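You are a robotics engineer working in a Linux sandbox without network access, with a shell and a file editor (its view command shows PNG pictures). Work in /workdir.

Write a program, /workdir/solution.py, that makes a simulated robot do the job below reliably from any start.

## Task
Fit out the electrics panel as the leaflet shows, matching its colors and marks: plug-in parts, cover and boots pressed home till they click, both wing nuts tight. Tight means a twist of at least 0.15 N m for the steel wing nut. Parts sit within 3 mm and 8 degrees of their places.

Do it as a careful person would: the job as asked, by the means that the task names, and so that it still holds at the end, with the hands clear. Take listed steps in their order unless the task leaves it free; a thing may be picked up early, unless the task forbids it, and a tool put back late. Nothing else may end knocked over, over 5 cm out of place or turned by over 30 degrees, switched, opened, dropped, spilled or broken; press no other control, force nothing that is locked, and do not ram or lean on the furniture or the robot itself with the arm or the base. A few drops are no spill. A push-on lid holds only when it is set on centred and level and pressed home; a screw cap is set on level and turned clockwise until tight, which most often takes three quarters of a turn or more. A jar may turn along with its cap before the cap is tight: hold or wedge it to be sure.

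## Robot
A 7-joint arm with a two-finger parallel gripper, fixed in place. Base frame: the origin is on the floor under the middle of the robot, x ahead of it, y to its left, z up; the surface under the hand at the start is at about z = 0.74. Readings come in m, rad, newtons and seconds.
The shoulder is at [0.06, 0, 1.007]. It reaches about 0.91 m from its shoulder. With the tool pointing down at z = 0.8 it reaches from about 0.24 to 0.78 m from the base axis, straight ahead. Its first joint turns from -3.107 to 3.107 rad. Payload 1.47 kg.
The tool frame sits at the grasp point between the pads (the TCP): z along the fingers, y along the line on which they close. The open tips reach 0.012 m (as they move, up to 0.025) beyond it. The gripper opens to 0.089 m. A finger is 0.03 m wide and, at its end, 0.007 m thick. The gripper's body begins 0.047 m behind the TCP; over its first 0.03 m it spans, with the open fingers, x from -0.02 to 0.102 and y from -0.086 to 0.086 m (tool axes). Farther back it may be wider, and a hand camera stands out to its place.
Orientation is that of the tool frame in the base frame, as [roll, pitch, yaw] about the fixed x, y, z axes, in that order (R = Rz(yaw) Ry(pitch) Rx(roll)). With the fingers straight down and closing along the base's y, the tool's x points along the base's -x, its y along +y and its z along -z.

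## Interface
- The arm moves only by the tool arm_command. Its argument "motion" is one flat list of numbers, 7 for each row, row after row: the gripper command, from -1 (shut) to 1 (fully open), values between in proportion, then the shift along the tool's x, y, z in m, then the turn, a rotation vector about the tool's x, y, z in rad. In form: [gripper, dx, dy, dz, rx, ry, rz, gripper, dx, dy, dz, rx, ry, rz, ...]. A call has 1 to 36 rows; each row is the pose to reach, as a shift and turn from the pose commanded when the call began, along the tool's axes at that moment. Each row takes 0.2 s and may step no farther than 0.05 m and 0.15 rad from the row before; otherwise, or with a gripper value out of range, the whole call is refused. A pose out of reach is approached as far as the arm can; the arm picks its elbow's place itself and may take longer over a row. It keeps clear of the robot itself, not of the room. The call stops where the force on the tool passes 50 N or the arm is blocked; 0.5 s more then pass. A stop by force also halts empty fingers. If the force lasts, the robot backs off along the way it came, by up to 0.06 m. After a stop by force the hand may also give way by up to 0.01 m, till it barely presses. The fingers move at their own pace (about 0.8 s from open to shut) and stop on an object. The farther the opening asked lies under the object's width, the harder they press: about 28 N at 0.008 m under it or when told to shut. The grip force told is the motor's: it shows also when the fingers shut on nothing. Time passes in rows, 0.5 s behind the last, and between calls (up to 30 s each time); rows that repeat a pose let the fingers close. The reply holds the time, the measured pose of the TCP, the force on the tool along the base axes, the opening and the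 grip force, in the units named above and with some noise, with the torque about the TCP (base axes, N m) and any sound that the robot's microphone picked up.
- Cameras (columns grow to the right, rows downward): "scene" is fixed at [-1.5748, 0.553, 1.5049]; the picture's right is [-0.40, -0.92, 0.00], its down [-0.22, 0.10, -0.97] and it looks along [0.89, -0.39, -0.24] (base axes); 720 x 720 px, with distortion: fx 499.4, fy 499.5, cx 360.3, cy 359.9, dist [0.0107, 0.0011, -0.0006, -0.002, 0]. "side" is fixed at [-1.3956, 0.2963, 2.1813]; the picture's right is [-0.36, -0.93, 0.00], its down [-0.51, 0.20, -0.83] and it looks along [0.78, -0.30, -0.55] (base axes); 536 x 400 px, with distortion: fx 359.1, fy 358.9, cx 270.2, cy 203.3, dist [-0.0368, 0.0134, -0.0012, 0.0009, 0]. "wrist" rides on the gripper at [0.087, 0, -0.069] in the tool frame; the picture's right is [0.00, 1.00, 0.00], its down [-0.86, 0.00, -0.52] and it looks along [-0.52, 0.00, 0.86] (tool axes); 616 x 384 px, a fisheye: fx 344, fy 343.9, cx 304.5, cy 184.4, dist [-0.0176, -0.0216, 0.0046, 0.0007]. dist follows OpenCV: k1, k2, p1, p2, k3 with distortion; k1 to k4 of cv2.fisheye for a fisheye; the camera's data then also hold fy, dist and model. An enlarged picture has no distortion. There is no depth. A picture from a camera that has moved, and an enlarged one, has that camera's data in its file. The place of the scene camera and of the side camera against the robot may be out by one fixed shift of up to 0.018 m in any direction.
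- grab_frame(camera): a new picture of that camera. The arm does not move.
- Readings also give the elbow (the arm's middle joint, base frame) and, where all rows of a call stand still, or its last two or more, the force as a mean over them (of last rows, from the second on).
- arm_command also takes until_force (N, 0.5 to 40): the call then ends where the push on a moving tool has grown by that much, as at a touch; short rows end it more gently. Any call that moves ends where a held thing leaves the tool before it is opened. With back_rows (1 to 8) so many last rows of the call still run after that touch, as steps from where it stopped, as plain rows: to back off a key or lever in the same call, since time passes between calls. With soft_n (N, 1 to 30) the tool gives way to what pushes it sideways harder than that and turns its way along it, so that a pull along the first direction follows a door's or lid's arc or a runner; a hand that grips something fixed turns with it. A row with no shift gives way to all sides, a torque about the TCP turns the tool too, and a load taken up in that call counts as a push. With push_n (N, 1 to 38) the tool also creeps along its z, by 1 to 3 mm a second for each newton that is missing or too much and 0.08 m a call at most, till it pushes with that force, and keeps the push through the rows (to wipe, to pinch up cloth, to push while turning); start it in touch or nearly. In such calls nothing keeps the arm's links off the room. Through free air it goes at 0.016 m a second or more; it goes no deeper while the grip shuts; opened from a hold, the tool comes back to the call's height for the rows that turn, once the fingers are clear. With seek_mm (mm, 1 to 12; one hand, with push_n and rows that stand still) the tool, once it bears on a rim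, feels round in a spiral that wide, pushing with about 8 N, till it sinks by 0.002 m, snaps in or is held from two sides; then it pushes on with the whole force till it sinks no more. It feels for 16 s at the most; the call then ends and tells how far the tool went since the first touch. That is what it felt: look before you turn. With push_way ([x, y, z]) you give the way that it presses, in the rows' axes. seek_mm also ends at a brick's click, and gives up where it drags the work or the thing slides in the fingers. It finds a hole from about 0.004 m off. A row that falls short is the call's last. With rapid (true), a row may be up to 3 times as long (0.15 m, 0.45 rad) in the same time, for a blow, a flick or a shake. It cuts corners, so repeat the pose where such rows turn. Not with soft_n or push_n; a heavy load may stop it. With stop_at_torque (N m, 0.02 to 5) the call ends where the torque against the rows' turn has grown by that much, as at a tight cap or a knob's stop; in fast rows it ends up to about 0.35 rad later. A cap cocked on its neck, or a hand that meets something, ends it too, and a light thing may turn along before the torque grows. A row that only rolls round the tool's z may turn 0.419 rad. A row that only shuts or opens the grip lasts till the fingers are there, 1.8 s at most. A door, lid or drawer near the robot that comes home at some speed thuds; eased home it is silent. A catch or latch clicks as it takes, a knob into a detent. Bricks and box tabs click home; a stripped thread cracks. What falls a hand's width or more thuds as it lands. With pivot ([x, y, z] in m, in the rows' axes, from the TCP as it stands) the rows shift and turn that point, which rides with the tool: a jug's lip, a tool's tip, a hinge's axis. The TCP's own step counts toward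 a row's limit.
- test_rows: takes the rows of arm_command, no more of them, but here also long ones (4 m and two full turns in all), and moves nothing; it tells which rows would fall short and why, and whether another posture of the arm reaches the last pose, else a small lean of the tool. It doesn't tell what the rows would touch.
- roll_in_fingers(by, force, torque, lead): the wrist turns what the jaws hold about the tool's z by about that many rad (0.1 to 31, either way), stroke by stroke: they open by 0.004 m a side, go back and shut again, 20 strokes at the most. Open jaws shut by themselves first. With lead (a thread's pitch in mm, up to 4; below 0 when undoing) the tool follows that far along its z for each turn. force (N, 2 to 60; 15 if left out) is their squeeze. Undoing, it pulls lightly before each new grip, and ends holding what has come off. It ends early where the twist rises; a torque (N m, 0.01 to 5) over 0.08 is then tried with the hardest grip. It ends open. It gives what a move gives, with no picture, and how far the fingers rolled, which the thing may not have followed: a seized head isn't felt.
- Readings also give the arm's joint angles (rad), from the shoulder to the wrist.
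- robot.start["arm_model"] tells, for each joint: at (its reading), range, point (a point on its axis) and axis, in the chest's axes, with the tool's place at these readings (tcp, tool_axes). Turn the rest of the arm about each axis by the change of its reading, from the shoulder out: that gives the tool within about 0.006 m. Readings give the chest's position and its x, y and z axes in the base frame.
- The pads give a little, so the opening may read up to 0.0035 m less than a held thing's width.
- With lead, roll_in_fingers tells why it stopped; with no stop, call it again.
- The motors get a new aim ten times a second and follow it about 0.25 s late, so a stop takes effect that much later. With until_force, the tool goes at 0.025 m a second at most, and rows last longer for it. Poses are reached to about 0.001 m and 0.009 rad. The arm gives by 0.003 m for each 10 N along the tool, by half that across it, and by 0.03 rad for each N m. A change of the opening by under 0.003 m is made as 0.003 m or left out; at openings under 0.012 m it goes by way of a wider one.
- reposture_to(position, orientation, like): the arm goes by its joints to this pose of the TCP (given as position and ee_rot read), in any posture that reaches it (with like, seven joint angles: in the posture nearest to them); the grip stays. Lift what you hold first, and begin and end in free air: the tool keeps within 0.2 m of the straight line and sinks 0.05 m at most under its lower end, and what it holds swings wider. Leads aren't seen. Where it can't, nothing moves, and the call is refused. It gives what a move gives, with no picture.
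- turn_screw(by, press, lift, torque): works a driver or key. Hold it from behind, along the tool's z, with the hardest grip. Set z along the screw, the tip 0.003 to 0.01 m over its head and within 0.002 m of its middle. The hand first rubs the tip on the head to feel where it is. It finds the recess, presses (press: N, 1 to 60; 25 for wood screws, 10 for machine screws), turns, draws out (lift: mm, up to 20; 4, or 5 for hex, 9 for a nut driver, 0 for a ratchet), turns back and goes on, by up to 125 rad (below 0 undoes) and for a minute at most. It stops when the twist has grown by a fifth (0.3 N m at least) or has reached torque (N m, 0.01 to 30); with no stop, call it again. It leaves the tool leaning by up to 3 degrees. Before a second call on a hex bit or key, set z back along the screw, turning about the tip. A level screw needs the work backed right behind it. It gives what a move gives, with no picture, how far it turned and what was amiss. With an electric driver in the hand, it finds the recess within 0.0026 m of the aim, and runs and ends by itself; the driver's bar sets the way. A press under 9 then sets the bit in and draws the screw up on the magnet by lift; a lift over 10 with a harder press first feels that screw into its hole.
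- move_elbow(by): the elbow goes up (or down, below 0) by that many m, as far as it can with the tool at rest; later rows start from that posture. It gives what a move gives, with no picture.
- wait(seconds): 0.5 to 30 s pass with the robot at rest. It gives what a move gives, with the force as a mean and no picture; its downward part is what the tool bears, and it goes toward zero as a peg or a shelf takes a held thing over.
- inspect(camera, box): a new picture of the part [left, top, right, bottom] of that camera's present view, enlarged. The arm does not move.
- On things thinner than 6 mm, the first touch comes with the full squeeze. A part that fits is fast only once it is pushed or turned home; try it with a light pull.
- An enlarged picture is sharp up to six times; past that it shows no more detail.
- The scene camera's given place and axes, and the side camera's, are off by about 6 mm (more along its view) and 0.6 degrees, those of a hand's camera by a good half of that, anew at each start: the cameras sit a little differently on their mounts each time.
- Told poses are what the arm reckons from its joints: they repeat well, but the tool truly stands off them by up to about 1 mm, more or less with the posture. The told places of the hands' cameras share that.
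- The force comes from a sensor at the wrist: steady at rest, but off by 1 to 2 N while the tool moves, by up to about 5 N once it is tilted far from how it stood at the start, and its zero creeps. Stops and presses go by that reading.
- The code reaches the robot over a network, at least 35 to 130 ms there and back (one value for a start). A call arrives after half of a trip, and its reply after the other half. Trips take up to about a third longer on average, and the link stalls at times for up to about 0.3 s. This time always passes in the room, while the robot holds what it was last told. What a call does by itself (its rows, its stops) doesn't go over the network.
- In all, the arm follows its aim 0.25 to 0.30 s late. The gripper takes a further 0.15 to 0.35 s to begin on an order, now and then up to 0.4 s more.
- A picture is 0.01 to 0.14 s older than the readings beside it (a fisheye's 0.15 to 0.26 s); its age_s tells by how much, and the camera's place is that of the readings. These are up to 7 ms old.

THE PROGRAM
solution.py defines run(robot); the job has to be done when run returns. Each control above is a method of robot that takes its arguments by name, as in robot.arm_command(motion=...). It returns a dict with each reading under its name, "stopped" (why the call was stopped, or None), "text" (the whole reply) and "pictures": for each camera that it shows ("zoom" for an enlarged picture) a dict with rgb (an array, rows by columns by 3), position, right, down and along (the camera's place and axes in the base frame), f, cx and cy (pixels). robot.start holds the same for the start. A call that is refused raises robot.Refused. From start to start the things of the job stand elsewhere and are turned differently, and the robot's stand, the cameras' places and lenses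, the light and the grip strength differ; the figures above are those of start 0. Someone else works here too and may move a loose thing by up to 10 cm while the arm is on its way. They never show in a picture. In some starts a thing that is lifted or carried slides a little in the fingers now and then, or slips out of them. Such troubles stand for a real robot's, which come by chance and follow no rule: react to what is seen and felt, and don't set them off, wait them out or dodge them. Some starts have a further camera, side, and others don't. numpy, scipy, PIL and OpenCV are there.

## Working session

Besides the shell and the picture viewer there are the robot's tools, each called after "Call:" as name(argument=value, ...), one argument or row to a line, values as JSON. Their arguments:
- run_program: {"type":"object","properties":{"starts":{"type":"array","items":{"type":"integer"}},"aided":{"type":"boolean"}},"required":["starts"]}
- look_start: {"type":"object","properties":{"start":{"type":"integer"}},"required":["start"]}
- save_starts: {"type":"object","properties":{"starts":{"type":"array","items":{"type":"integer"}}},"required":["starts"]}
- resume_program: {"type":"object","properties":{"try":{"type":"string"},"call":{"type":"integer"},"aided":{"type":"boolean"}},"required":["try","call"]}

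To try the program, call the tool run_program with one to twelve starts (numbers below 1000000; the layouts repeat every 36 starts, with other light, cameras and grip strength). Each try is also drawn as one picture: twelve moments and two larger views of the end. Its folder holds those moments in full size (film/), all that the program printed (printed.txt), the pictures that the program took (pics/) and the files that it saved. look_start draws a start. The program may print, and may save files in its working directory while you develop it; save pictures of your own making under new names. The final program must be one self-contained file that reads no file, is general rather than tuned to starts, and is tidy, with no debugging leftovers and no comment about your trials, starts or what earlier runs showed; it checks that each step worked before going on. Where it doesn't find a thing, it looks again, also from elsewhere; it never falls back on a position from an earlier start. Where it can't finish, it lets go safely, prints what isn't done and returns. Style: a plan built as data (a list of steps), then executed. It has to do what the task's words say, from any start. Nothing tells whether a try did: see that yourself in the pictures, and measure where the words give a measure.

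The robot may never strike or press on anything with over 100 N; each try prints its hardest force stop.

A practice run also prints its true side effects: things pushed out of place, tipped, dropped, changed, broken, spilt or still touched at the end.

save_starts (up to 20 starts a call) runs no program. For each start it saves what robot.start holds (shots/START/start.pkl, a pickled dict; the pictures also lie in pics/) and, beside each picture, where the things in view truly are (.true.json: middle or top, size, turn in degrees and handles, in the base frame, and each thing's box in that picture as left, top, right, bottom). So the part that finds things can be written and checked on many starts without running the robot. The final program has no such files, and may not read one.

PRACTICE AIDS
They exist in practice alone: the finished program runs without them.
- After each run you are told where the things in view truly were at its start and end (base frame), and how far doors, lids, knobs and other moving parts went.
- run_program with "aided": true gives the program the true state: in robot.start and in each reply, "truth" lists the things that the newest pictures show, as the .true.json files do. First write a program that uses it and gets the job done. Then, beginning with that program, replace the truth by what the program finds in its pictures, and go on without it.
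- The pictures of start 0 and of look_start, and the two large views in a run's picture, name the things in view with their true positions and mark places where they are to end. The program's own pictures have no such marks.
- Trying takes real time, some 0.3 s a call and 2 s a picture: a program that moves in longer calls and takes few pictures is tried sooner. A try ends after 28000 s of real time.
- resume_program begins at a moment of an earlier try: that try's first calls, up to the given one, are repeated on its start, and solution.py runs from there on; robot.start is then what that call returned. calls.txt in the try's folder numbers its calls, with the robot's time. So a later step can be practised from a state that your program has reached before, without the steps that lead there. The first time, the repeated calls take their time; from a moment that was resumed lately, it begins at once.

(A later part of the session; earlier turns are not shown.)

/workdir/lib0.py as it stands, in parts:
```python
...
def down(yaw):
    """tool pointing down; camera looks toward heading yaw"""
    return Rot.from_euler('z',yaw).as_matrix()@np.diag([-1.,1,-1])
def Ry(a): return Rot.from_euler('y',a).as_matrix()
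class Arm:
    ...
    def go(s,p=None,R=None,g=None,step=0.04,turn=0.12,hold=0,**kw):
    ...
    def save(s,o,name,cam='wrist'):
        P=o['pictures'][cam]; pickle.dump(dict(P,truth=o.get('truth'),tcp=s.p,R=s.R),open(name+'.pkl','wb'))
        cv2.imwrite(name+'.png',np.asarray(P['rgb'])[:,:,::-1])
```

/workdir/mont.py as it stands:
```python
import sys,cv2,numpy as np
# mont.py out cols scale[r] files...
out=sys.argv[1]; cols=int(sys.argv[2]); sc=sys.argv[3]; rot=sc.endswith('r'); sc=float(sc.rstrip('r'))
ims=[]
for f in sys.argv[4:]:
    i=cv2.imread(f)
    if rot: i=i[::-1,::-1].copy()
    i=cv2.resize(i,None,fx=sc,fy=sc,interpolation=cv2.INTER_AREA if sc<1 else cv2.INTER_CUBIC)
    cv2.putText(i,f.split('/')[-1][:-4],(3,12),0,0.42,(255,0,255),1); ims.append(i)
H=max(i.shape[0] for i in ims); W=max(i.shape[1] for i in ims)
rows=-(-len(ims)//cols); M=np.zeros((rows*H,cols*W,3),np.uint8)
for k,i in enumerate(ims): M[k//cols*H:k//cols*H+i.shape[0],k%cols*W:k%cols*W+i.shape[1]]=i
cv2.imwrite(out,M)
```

View /workdir/m.png

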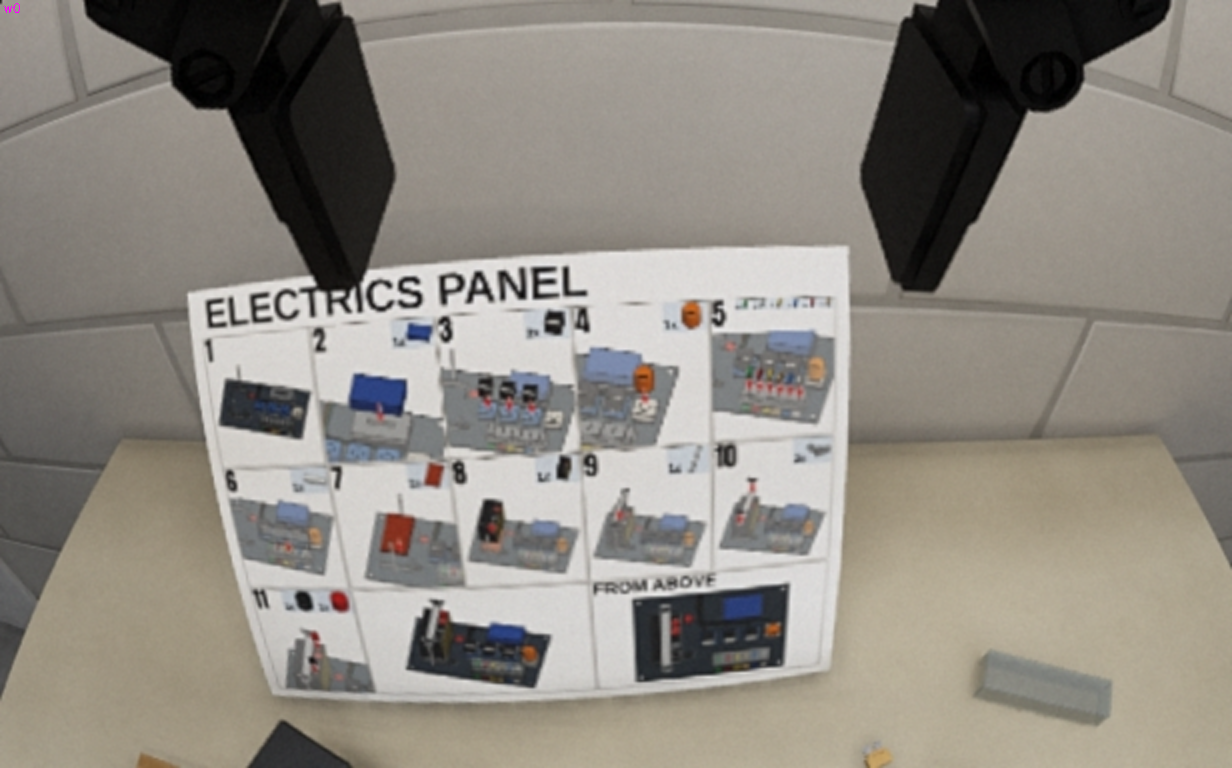

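```bash
cd /workdir; cat lib0.py > solution.py; cat >> solution.py <<'E'
def run(robot):
    a=Arm(robot)
    o=a.go([0.60,0.0,1.16],down(0)@Ry(-0.3),g=1)
    cells=[(265,400),(380,395),(510,385),(640,375),(775,365),(285,525),(400,520),(520,515),(650,510),(775,505),(315,640),(480,640),(710,630)]
    for k,(X,Y) in enumerate(cells):
        x=616-X/2;y=384-Y/2
        o=robot.inspect(camera='wrist',box=[int(x-30),int(y-30),int(x+30),int(y+30)]); a.save(o,'c%02d'%(k+1),'zoom')
    print(o['text'],o['pictures']['zoom']['rgb'].shape)
E
```

```text
(no output)
```

Call:
run_program(
  starts=[1],
  aided=true,
)

```text
start 1: the program ran to its end; ended at 4 s after 14 calls; force stops 0; side effects: none; picture: runs/006_start1/film.png
truly, at the start (base frame, m): battery pad middle [0.507, 0.358, 0.758], turned -92.0 degrees; small battery middle [0.563, 0.208, 0.786], turned -113.0 degrees; hold-down bar middle [0.504, 0.292, 0.758], turned -92.0 degrees; steel wing nut middle [0.309, 0.287, 0.746], turned 128.0 degrees; red terminal boot middle [0.396, 0.163, 0.747], turned 134.0 degrees; steel wing nut middle [0.299, 0.011, 0.746], turned 117.0 degrees; black terminal boot middle [0.33, 0.398, 0.747], turned -21.0 degrees; beige fuse middle [0.634, -0.175, 0.743], turned 16.0 degrees; red fuse middle [0.481, -0.365, 0.743], turned 152.0 degrees; blue fuse middle [0.423, -0.449, 0.743], turned -61.0 degrees; yellow fuse middle [0.29, -0.052, 0.743], turned 4.0 degrees; white fuse middle [0.374, -0.133, 0.749], turned -142.0 degrees; green fuse middle [0.504, -0.165, 0.749], turned -115.0 degrees; relay middle [0.398, -0.276, 0.754], turned 54.0 degrees; relay middle [0.573, -0.24, 0.754], turned -140.0 degrees; relay middle [0.371, -0.514, 0.754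], turned 125.0 degrees
truly, at the end (base frame, m): battery pad middle [0.507, 0.358, 0.758], turned -92.0 degrees; small battery middle [0.563, 0.208, 0.786], turned -113.0 degrees; hold-down bar middle [0.504, 0.292, 0.758], turned -92.0 degrees; steel wing nut middle [0.309, 0.287, 0.746], turned 128.0 degrees; red terminal boot middle [0.396, 0.163, 0.747], turned 134.0 degrees; steel wing nut middle [0.299, 0.011, 0.746], turned 117.0 degrees; black terminal boot middle [0.33, 0.398, 0.747], turned -21.0 degrees; beige fuse middle [0.634, -0.175, 0.743], turned 16.0 degrees; red fuse middle [0.481, -0.365, 0.743], turned 152.0 degrees; blue fuse middle [0.423, -0.449, 0.743], turned -61.0 degrees; white fuse middle [0.374, -0.133, 0.749], turned -142.0 degrees; green fuse middle [0.504, -0.165, 0.749], turned -115.0 degrees; relay middle [0.398, -0.276, 0.754], turned 54.0 degrees; relay middle [0.573, -0.24, 0.754], turned -140.0 degrees; relay middle [0.371, -0.514, 0.754], turned 125.0 degrees; flasher middle [0.38, -0.37, 0.755], turned -50.0 degrees
6.68 times; it has an f, cx and cy of its own (616, 616, 3)
```

```bash
cd /workdir/runs/006_start1; python3 ../../mont.py ../../m.png 3 1r c0[1-6].png;  python3 ../../mont.py ../../m2.png 3 1r c0[7-9].png c10.png c11.png c13.png
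```

```text
(no output)
```

View /workdir/m.png

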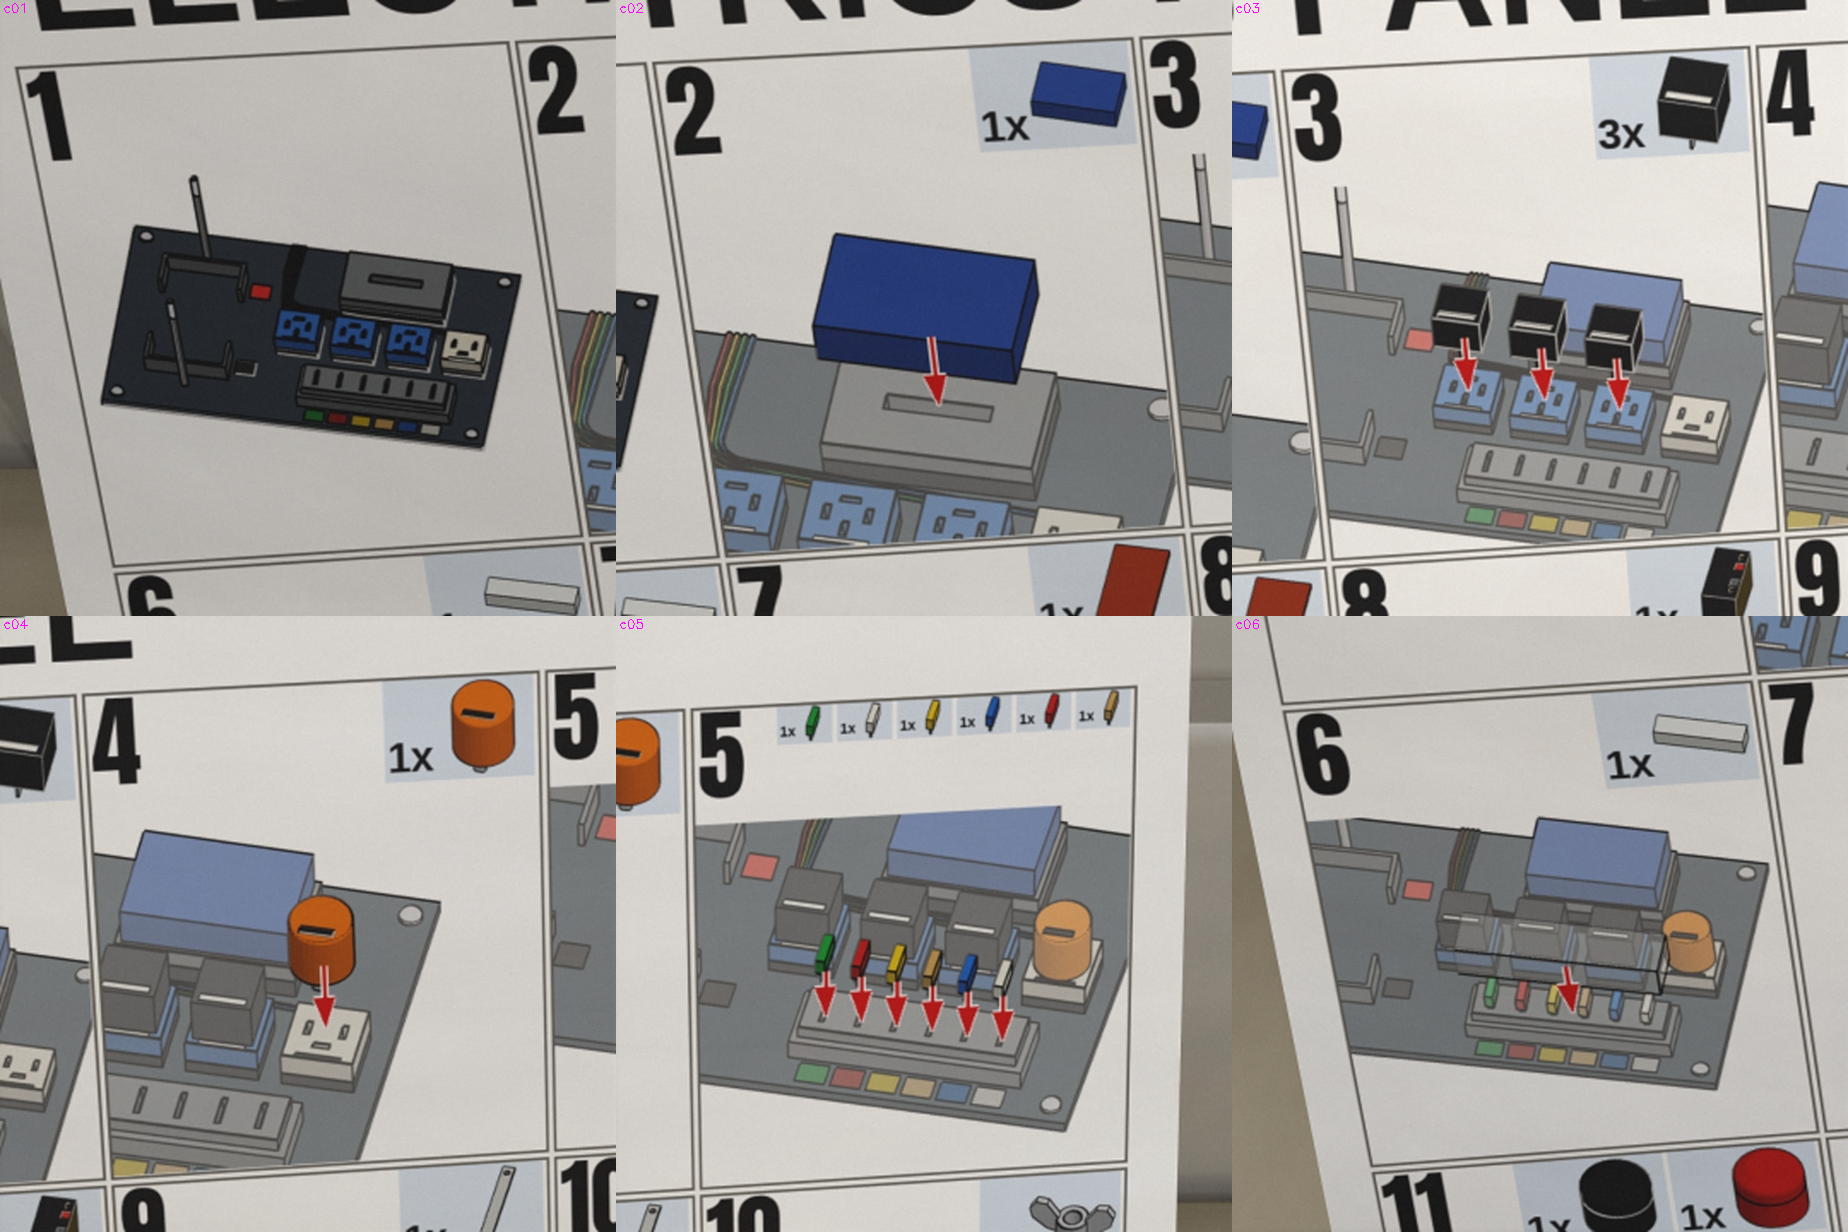

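View /workdir/m2.png

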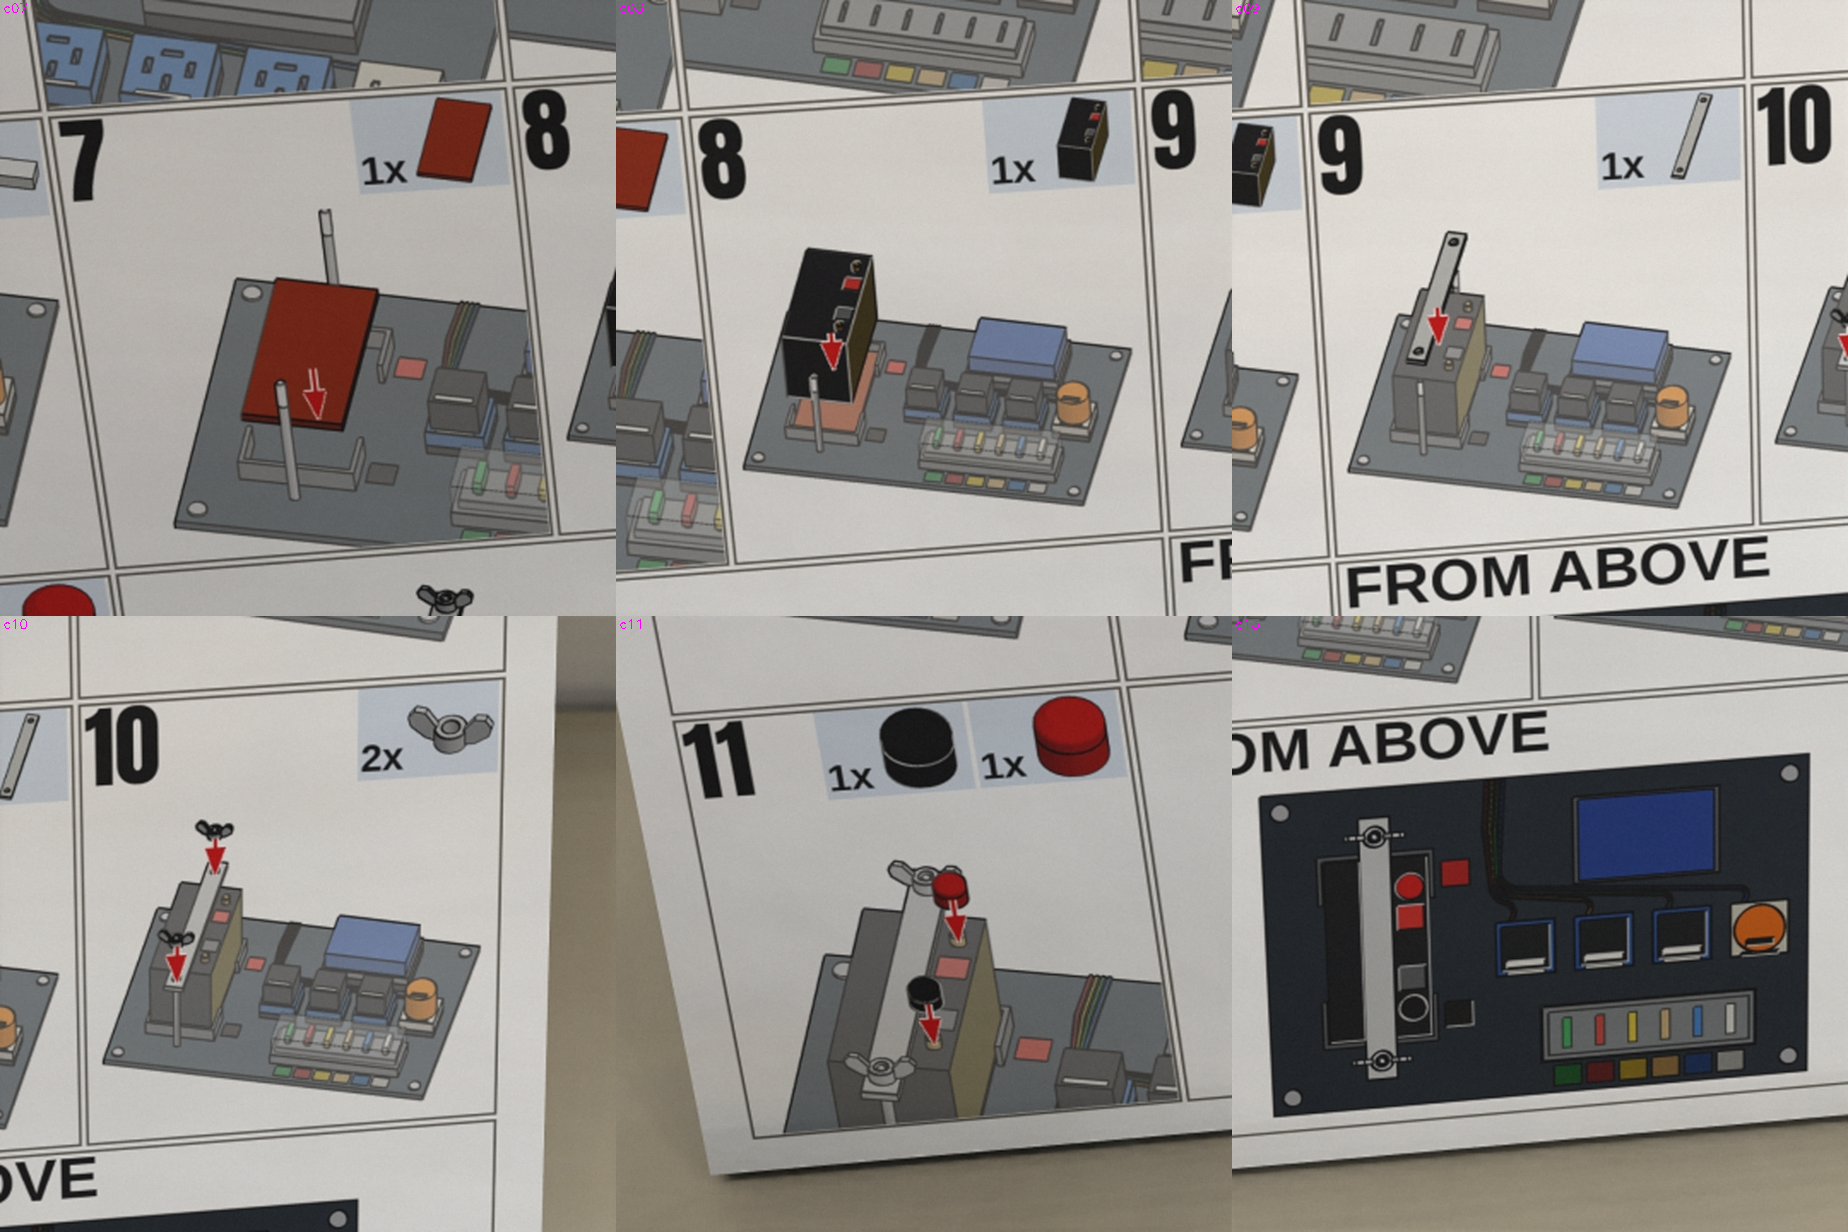

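```bash
cd /workdir
cat >> lib0.py <<'E'
    def cam(s):
        return s.p+s.R@CAMP, s.R@CAMR
    def view(s,X,dist,head,tilt=0.0,off=0.15):
        """put camera dist from X, line of sight tilted 'tilt' from vertical toward heading; target 'off' rad above image centre"""
        d=np.array([np.sin(tilt)*np.cos(head),np.sin(tilt)*np.sin(head),-np.cos(tilt)])
        R=down(head)@Ry(CAMT-off*-1*-1-tilt) 
        c=np.array(X)-d*dist
        return s.go(c-R@CAMP,R,hold=1)
    def zoom(s,X,width,name=None):
        c,C=s.cam(); v=C.T@(np.array(X)-c); r=np.hypot(v[0],v[1]); th=np.arctan2(r,v[2])
        td=th*(1-0.0176*th**2-0.0216*th**4); u=304.5+344*td*v[0]/max(r,1e-9); w=184.4+344*td*v[1]/max(r,1e-9)
        h=max(344*width/np.linalg.norm(v)/2/1.604,6)
        o=s.r.inspect(camera='wrist',box=[float(max(u-h,0)),float(max(w-h,0)),float(min(u+h,616)),float(min(w+h,384))])
        if name: s.save(o,name,'zoom')
        return o
CAMP=np.array([0.087,0,-0.069]); CAMT=0.5428
CAMR=np.array([[0,1,0],[-np.cos(CAMT),0,-np.sin(CAMT)],[-np.sin(CAMT),0,np.cos(CAMT)]]).T
E
cat lib0.py > solution.py; cat >> solution.py <<'E'
def run(robot):
    a=Arm(robot)
    T=dict(relay=(0.398,-0.276,0.754),flasher=(0.38,-0.37,0.755),fuse=(0.481,-0.365,0.743),nut=(0.309,0.287,0.746),boot=(0.396,0.163,0.747),ign=(0.40,-0.205,0.76),
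      cover=(0.635,-0.30,0.75),cradle=(0.49,-0.28,0.75),rack=(0.32,-0.30,0.75),bat=(0.563,0.208,0.79),rest=(0.506,0.33,0.755))
    W=dict(relay=0.07,flasher=0.07,fuse=0.04,nut=0.05,boot=0.04,ign=0.14,cover=0.17,cradle=0.13,rack=0.22,bat=0.18,rest=0.22)
    for n,X in T.items():
        h=-0.6 if X[1]<-0.1 else 0.3
        for k,(hd,t) in enumerate([(h,0.0),(h-0.6,0.9)]):
            a.go(a.p+[0,0,max(0,0.95-a.p[2])])
            o=a.view(X,0.30,hd,t); print(n,k,o['stopped'],a.p)
            a.zoom(X,W[n],f'{n}{k}')
E
```

```text
(no output)
```

Call:
run_program(
  starts=[1],
  aided=true,
)

```text
start 1: the program ran to its end; ended at 81 s after 66 calls; force stops 0; side effects: none; picture: runs/007_start1/film.png
truly, at the start (base frame, m): battery pad middle [0.507, 0.358, 0.758], turned -92.0 degrees; small battery middle [0.563, 0.208, 0.786], turned -113.0 degrees; hold-down bar middle [0.504, 0.292, 0.758], turned -92.0 degrees; steel wing nut middle [0.309, 0.287, 0.746], turned 128.0 degrees; red terminal boot middle [0.396, 0.163, 0.747], turned 134.0 degrees; steel wing nut middle [0.299, 0.011, 0.746], turned 117.0 degrees; black terminal boot middle [0.33, 0.398, 0.747], turned -21.0 degrees; beige fuse middle [0.634, -0.175, 0.743], turned 16.0 degrees; red fuse middle [0.481, -0.365, 0.743], turned 152.0 degrees; blue fuse middle [0.423, -0.449, 0.743], turned -61.0 degrees; yellow fuse middle [0.29, -0.052, 0.743], turned 4.0 degrees; white fuse middle [0.374, -0.133, 0.749], turned -142.0 degrees; green fuse middle [0.504, -0.165, 0.749], turned -115.0 degrees; relay middle [0.398, -0.276, 0.754], turned 54.0 degrees; relay middle [0.573, -0.24, 0.754], turned -140.0 degrees; relay middle [0.371, -0.514, 0.754], turned 125.0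 degrees
truly, at the end (base frame, m): battery pad middle [0.507, 0.358, 0.758], turned -92.0 degrees; small battery middle [0.563, 0.208, 0.786], turned -113.0 degrees; hold-down bar middle [0.504, 0.292, 0.758], turned -92.0 degrees; steel wing nut middle [0.309, 0.287, 0.746], turned 128.0 degrees; red terminal boot middle [0.396, 0.163, 0.747], turned 134.0 degrees; steel wing nut middle [0.299, 0.011, 0.746], turned 117.0 degrees; black terminal boot middle [0.33, 0.398, 0.747], turned -21.0 degrees; beige fuse middle [0.634, -0.175, 0.743], turned 16.0 degrees; yellow fuse middle [0.29, -0.052, 0.743], turned 4.0 degrees; white fuse middle [0.374, -0.133, 0.749], turned -142.0 degrees; green fuse middle [0.504, -0.165, 0.749], turned -115.0 degrees; relay middle [0.398, -0.276, 0.754], turned 54.0 degrees; relay middle [0.573, -0.24, 0.754], turned -140.0 degrees; relay middle [0.371, -0.514, 0.754], turned 125.0 degrees; flasher middle [0.38, -0.37, 0.755], turned -50.0 degrees; ignition unit middle [0.404, -0.201, 0.753], turned 11.0 degrees
relay 0 None [ 0.4428 -0.3059  0.9571]
relay 1 None [ 0.3528 -0.1598  0.9231]
flasher 0 None [ 0.4254 -0.4005  0.9574]
flasher 1 None [ 0.3344 -0.2534  0.9244]
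fuse 0 None [ 0.5182 -0.3886  0.9448]
fuse 1 None [ 0.4349 -0.2474  0.9115]
nut 0 None [0.3596 0.3024 0.9485]
nut 1 None [0.2714 0.3128 0.932 ]
boot 0 None [0.4483 0.1783 0.951 ]
boot 1 None [0.3272 0.1935 0.9258]
ign 0 None [ 0.4441 -0.2354  0.9618]
ign 1 None [ 0.365  -0.1046  0.9329]
cover 0 None [ 0.6162 -0.2863  0.9525]
cover 1 None [ 0.5996 -0.2241  0.9321]
cradle 0 None [ 0.5344 -0.3103  0.9528]
cradle 1 None [ 0.4477 -0.1728  0.9218]
rack 0 None [ 0.3649 -0.3311  0.9544]
rack 1 None [ 0.2738 -0.1824  0.9184]
bat 0 None [0.6033 0.2087 0.991 ]
bat 1 None [0.466  0.2402 0.9635]
rest 0 None [0.5485 0.3349 0.9585]
rest 1 None [0.4826 0.3479 0.9442]
```

```bash
cd /workdir/runs/007_start1; python3 ../../mont.py ../../m.png 4 0.72r relay?.png flasher?.png fuse?.png nut?.png boot?.png ign?.png;  python3 ../../mont.py ../../m2.png 4 0.72r cover?.png cradle?.png rack?.png bat?.png rest?.png
```

```text
(no output)
```

View /workdir/m.png

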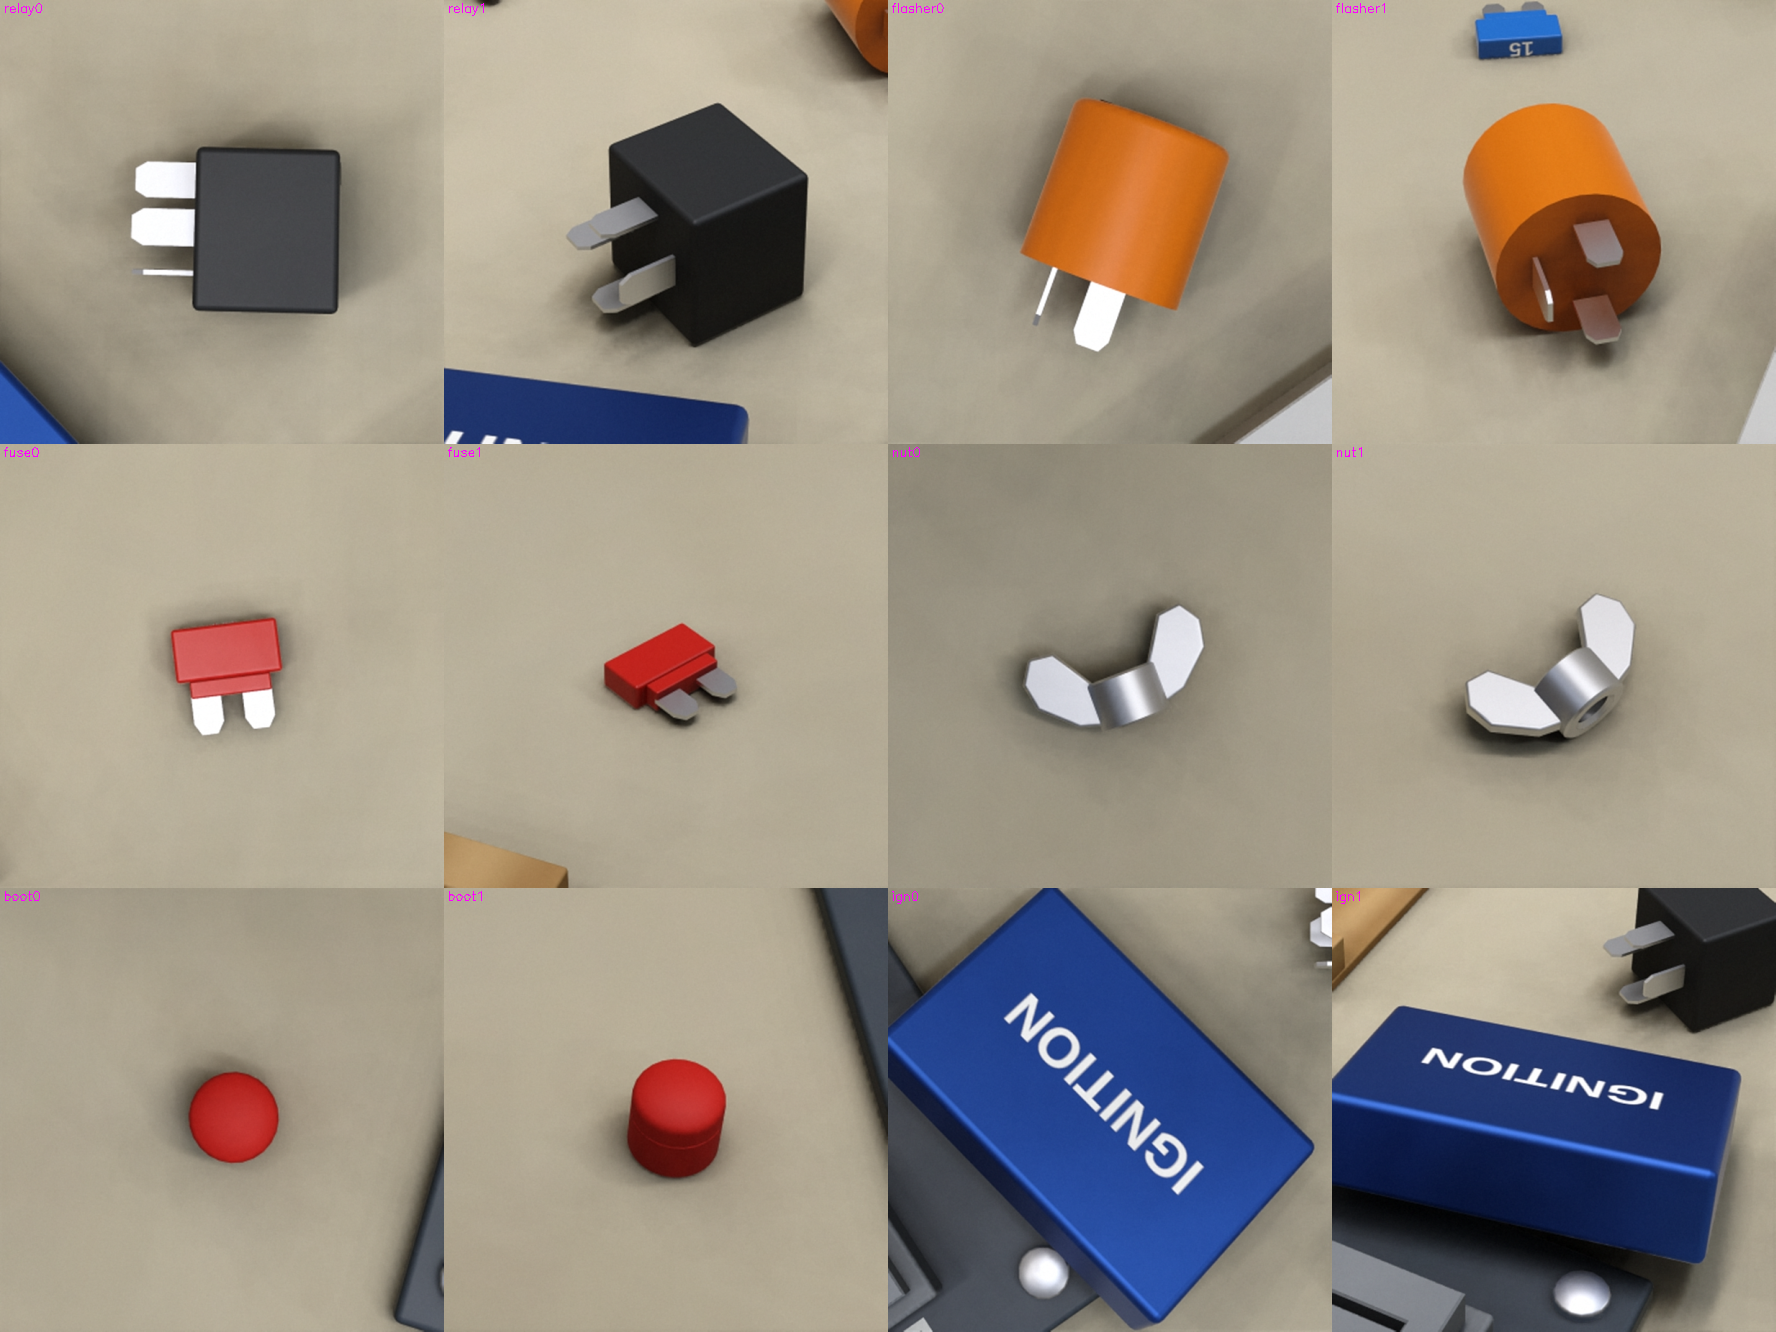

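View /workdir/m2.png

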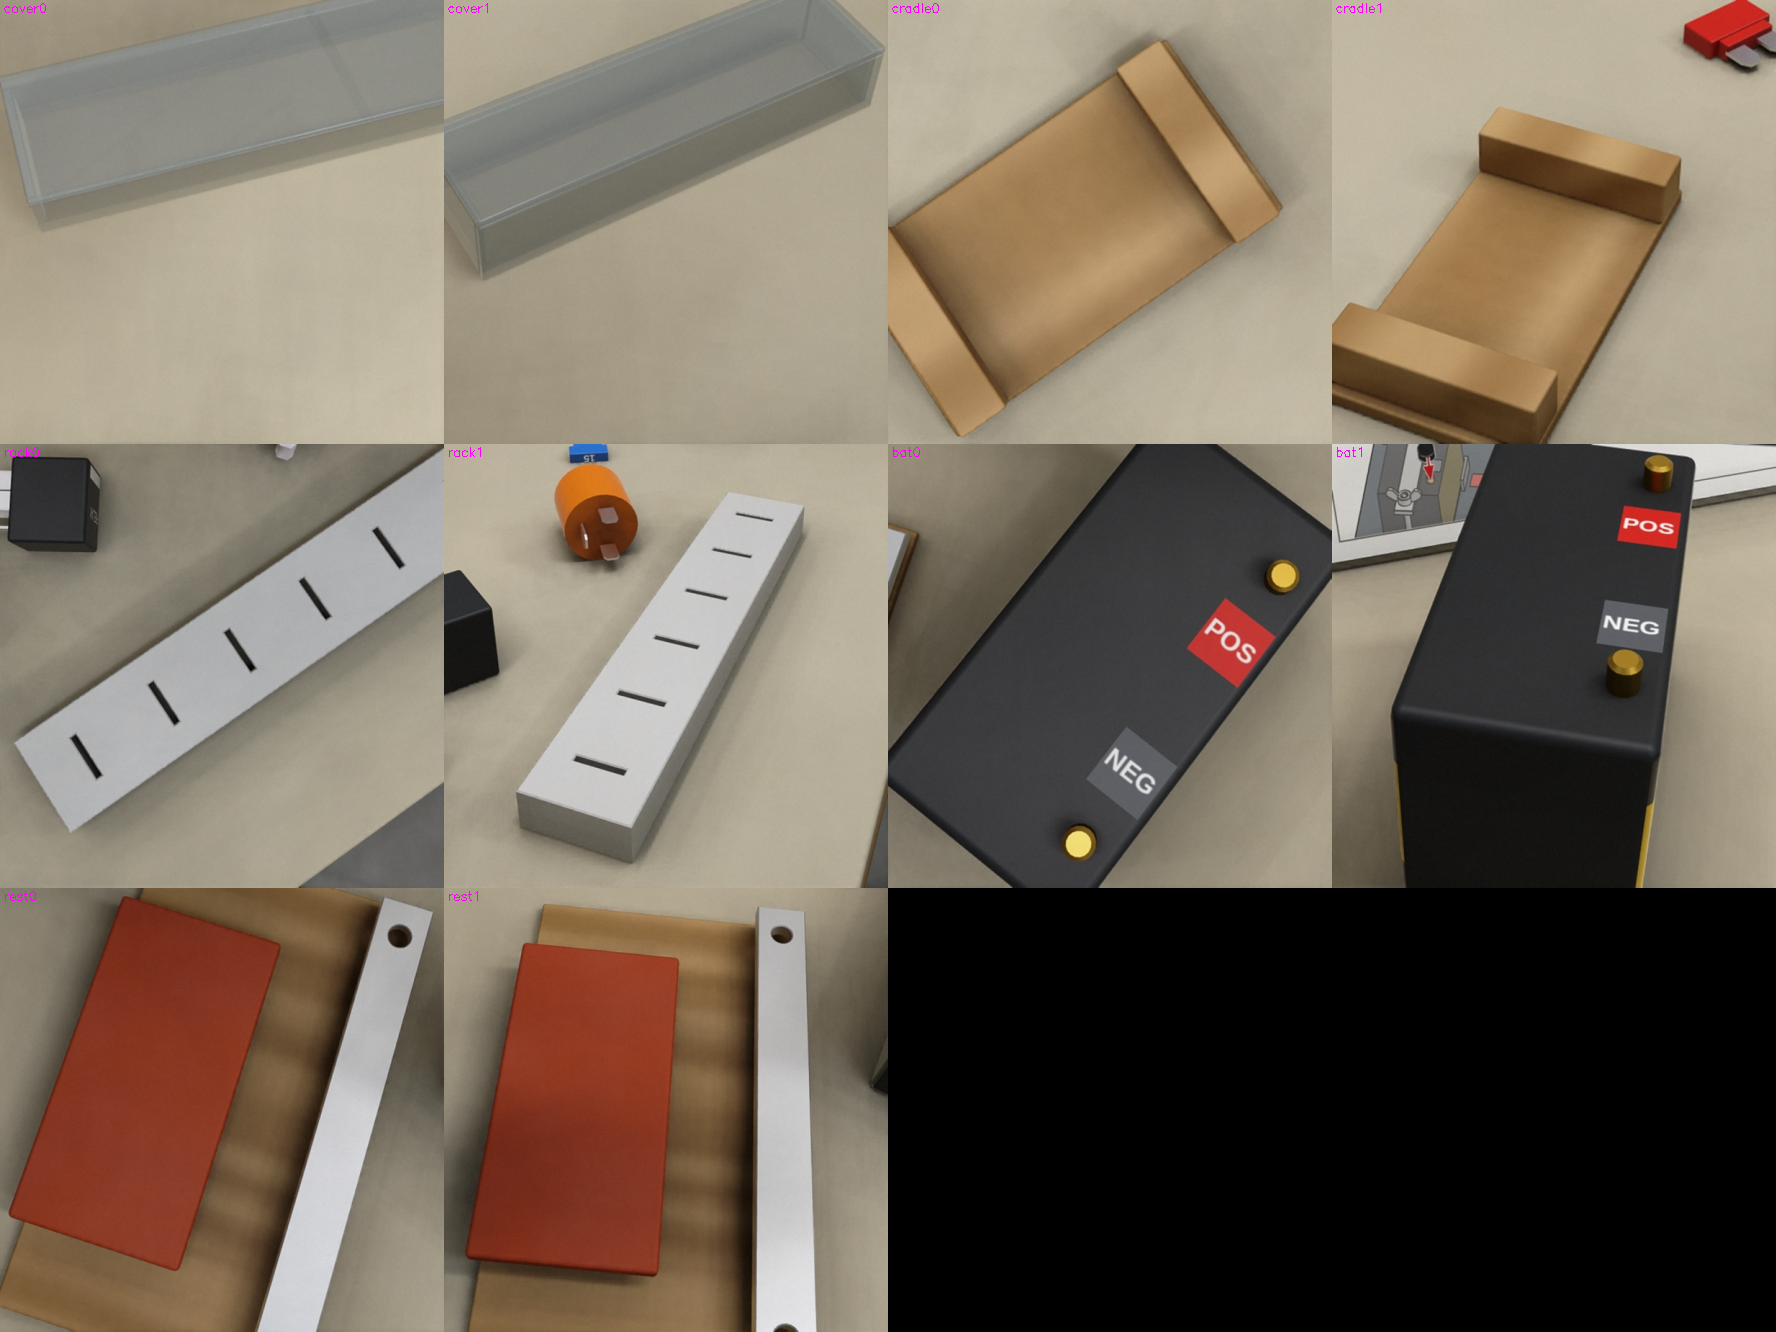

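```bash
cd /workdir; cat lib0.py > solution.py; cat >> solution.py <<'E'
def run(robot):
    a=Arm(robot)
    C=np.array([0.47,-0.035,0.75])
    for k,(hd,t,d) in enumerate([(0,0,0.36),(0.0,0.75,0.36),(1.0,0.7,0.36),(-1.0,0.7,0.36),(-2.4,0.45,0.36),(-1.57,0.0,0.30)]):
        o=a.view(C,d,hd,t); print(k,o['stopped'],a.p,o['joint angles'])
        a.save(robot.grab_frame(camera='wrist'),f'p{k}w')
        for j,(dx,dy) in enumerate([(-0.045,-0.09),(0.045,-0.09),(-0.045,0.0),(0.045,0.0),(-0.045,0.09),(0.045,0.09)]):
            a.zoom(C+[dx,dy,0.005],0.125,f'p{k}{j}')
    a.go([0.5,-0.3,1.0],down(0))
    for k,g in enumerate([1,0.3,-0.3,-0.6,-1]):
        o=a.go(g=g,hold=4); print(g,o['finger_gap'])
        a.save(robot.grab_frame(camera='wrist'),f'g{k}w')
        a.zoom(a.p+a.R@[0,0,0.005],0.11 if k<2 else 0.07,f'g{k}z')
E
```

```text
(no output)
```

Call:
run_program(
  starts=[1],
  aided=true,
)

```text
start 1: the program ran to its end; ended at 38 s after 64 calls; force stops 0; side effects: none; picture: runs/008_start1/film.png
truly, at the start (base frame, m): battery pad middle [0.507, 0.358, 0.758], turned -92.0 degrees; small battery middle [0.563, 0.208, 0.786], turned -113.0 degrees; hold-down bar middle [0.504, 0.292, 0.758], turned -92.0 degrees; steel wing nut middle [0.309, 0.287, 0.746], turned 128.0 degrees; red terminal boot middle [0.396, 0.163, 0.747], turned 134.0 degrees; steel wing nut middle [0.299, 0.011, 0.746], turned 117.0 degrees; black terminal boot middle [0.33, 0.398, 0.747], turned -21.0 degrees; beige fuse middle [0.634, -0.175, 0.743], turned 16.0 degrees; red fuse middle [0.481, -0.365, 0.743], turned 152.0 degrees; blue fuse middle [0.423, -0.449, 0.743], turned -61.0 degrees; yellow fuse middle [0.29, -0.052, 0.743], turned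 4.0 degrees; white fuse middle [0.374, -0.133, 0.749], turned -142.0 degrees; green fuse middle [0.504, -0.165, 0.749], turned -115.0 degrees; relay middle [0.398, -0.276, 0.754], turned 54.0 degrees; relay middle [0.573, -0.24, 0.754], turned -140.0 degrees; relay middle [0.371, -0.514, 0.754], turned 125.0 degrees
truly, at the end (base frame, m): battery pad middle [0.507, 0.358, 0.758], turned -92.0 degrees; small battery middle [0.563, 0.208, 0.786], turned -113.0 degrees; hold-down bar middle [0.504, 0.292, 0.758], turned -92.0 degrees; steel wing nut middle [0.309, 0.287, 0.746], turned 128.0 degrees; red terminal boot middle [0.396, 0.163, 0.747], turned 134.0 degrees; steel wing nut middle [0.299, 0.011, 0.746], turned 117.0 degrees; black terminal boot middle [0.33, 0.398, 0.747], turned -21.0 degrees; beige fuse middle [0.634, -0.175, 0.743], turned 16.0 degrees; red fuse middle [0.481, -0.365, 0.743], turned 152.0 degrees; blue fuse middle [0.423, -0.449, 0.743], turned -61.0 degrees; yellow fuse middle [0.29, -0.052, 0.743], turned 4.0 degrees; white fuse middle [0.374, -0.133, 0.749], turned -142.0 degrees; green fuse middle [0.504, -0.165, 0.749], turned -115.0 degrees; relay middle [0.398, -0.276, 0.754], turned 54.0 degrees; relay middle [0.573, -0.24, 0.754], turned -140.0 degrees; relay middle [0.371, -0.514, 0.754], turned 125.0 degrees
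0 None [ 0.5239 -0.0354  1.0129] [0.024, 0.305, -0.106, 1.492, 0.002, 1.735, 3.056]
1 None [ 0.33   -0.0347  0.9797] [1.969, 1.443, -2.498, 2.806, 0.935, 1.504, 2.18]
2 None [ 0.401  -0.1437  0.9861] [1.637, 0.527, -2.361, 2.334, 0.684, 1.347, 1.124]
3 None [0.4009 0.0545 0.9857] [1.4, 2.059, -2.464, 2.4, 1.278, 2.21, 3.065]
4 None [0.401  0.0525 0.9872] [1.377, 2.054, -2.471, 2.388, 1.274, 2.224, 3.058]
5 None [0.4199 0.013  0.9786] [0.983, 2.056, -2.56, 2.297, 1.4, 2.508, 3.06]
1 0.0888
0.3 0.058
-0.3 0.0308
-0.6 0.0179
-1 0.0
```

```bash
cd /workdir/runs/008_start1; python3 ../../mont.py ../../m.png 3 1r p05.png p03.png p01.png p04.png p02.png p00.png;  python3 ../../mont.py ../../m2.png 3 0.7r g?z.png g4w.png
```

```text
(no output)
```

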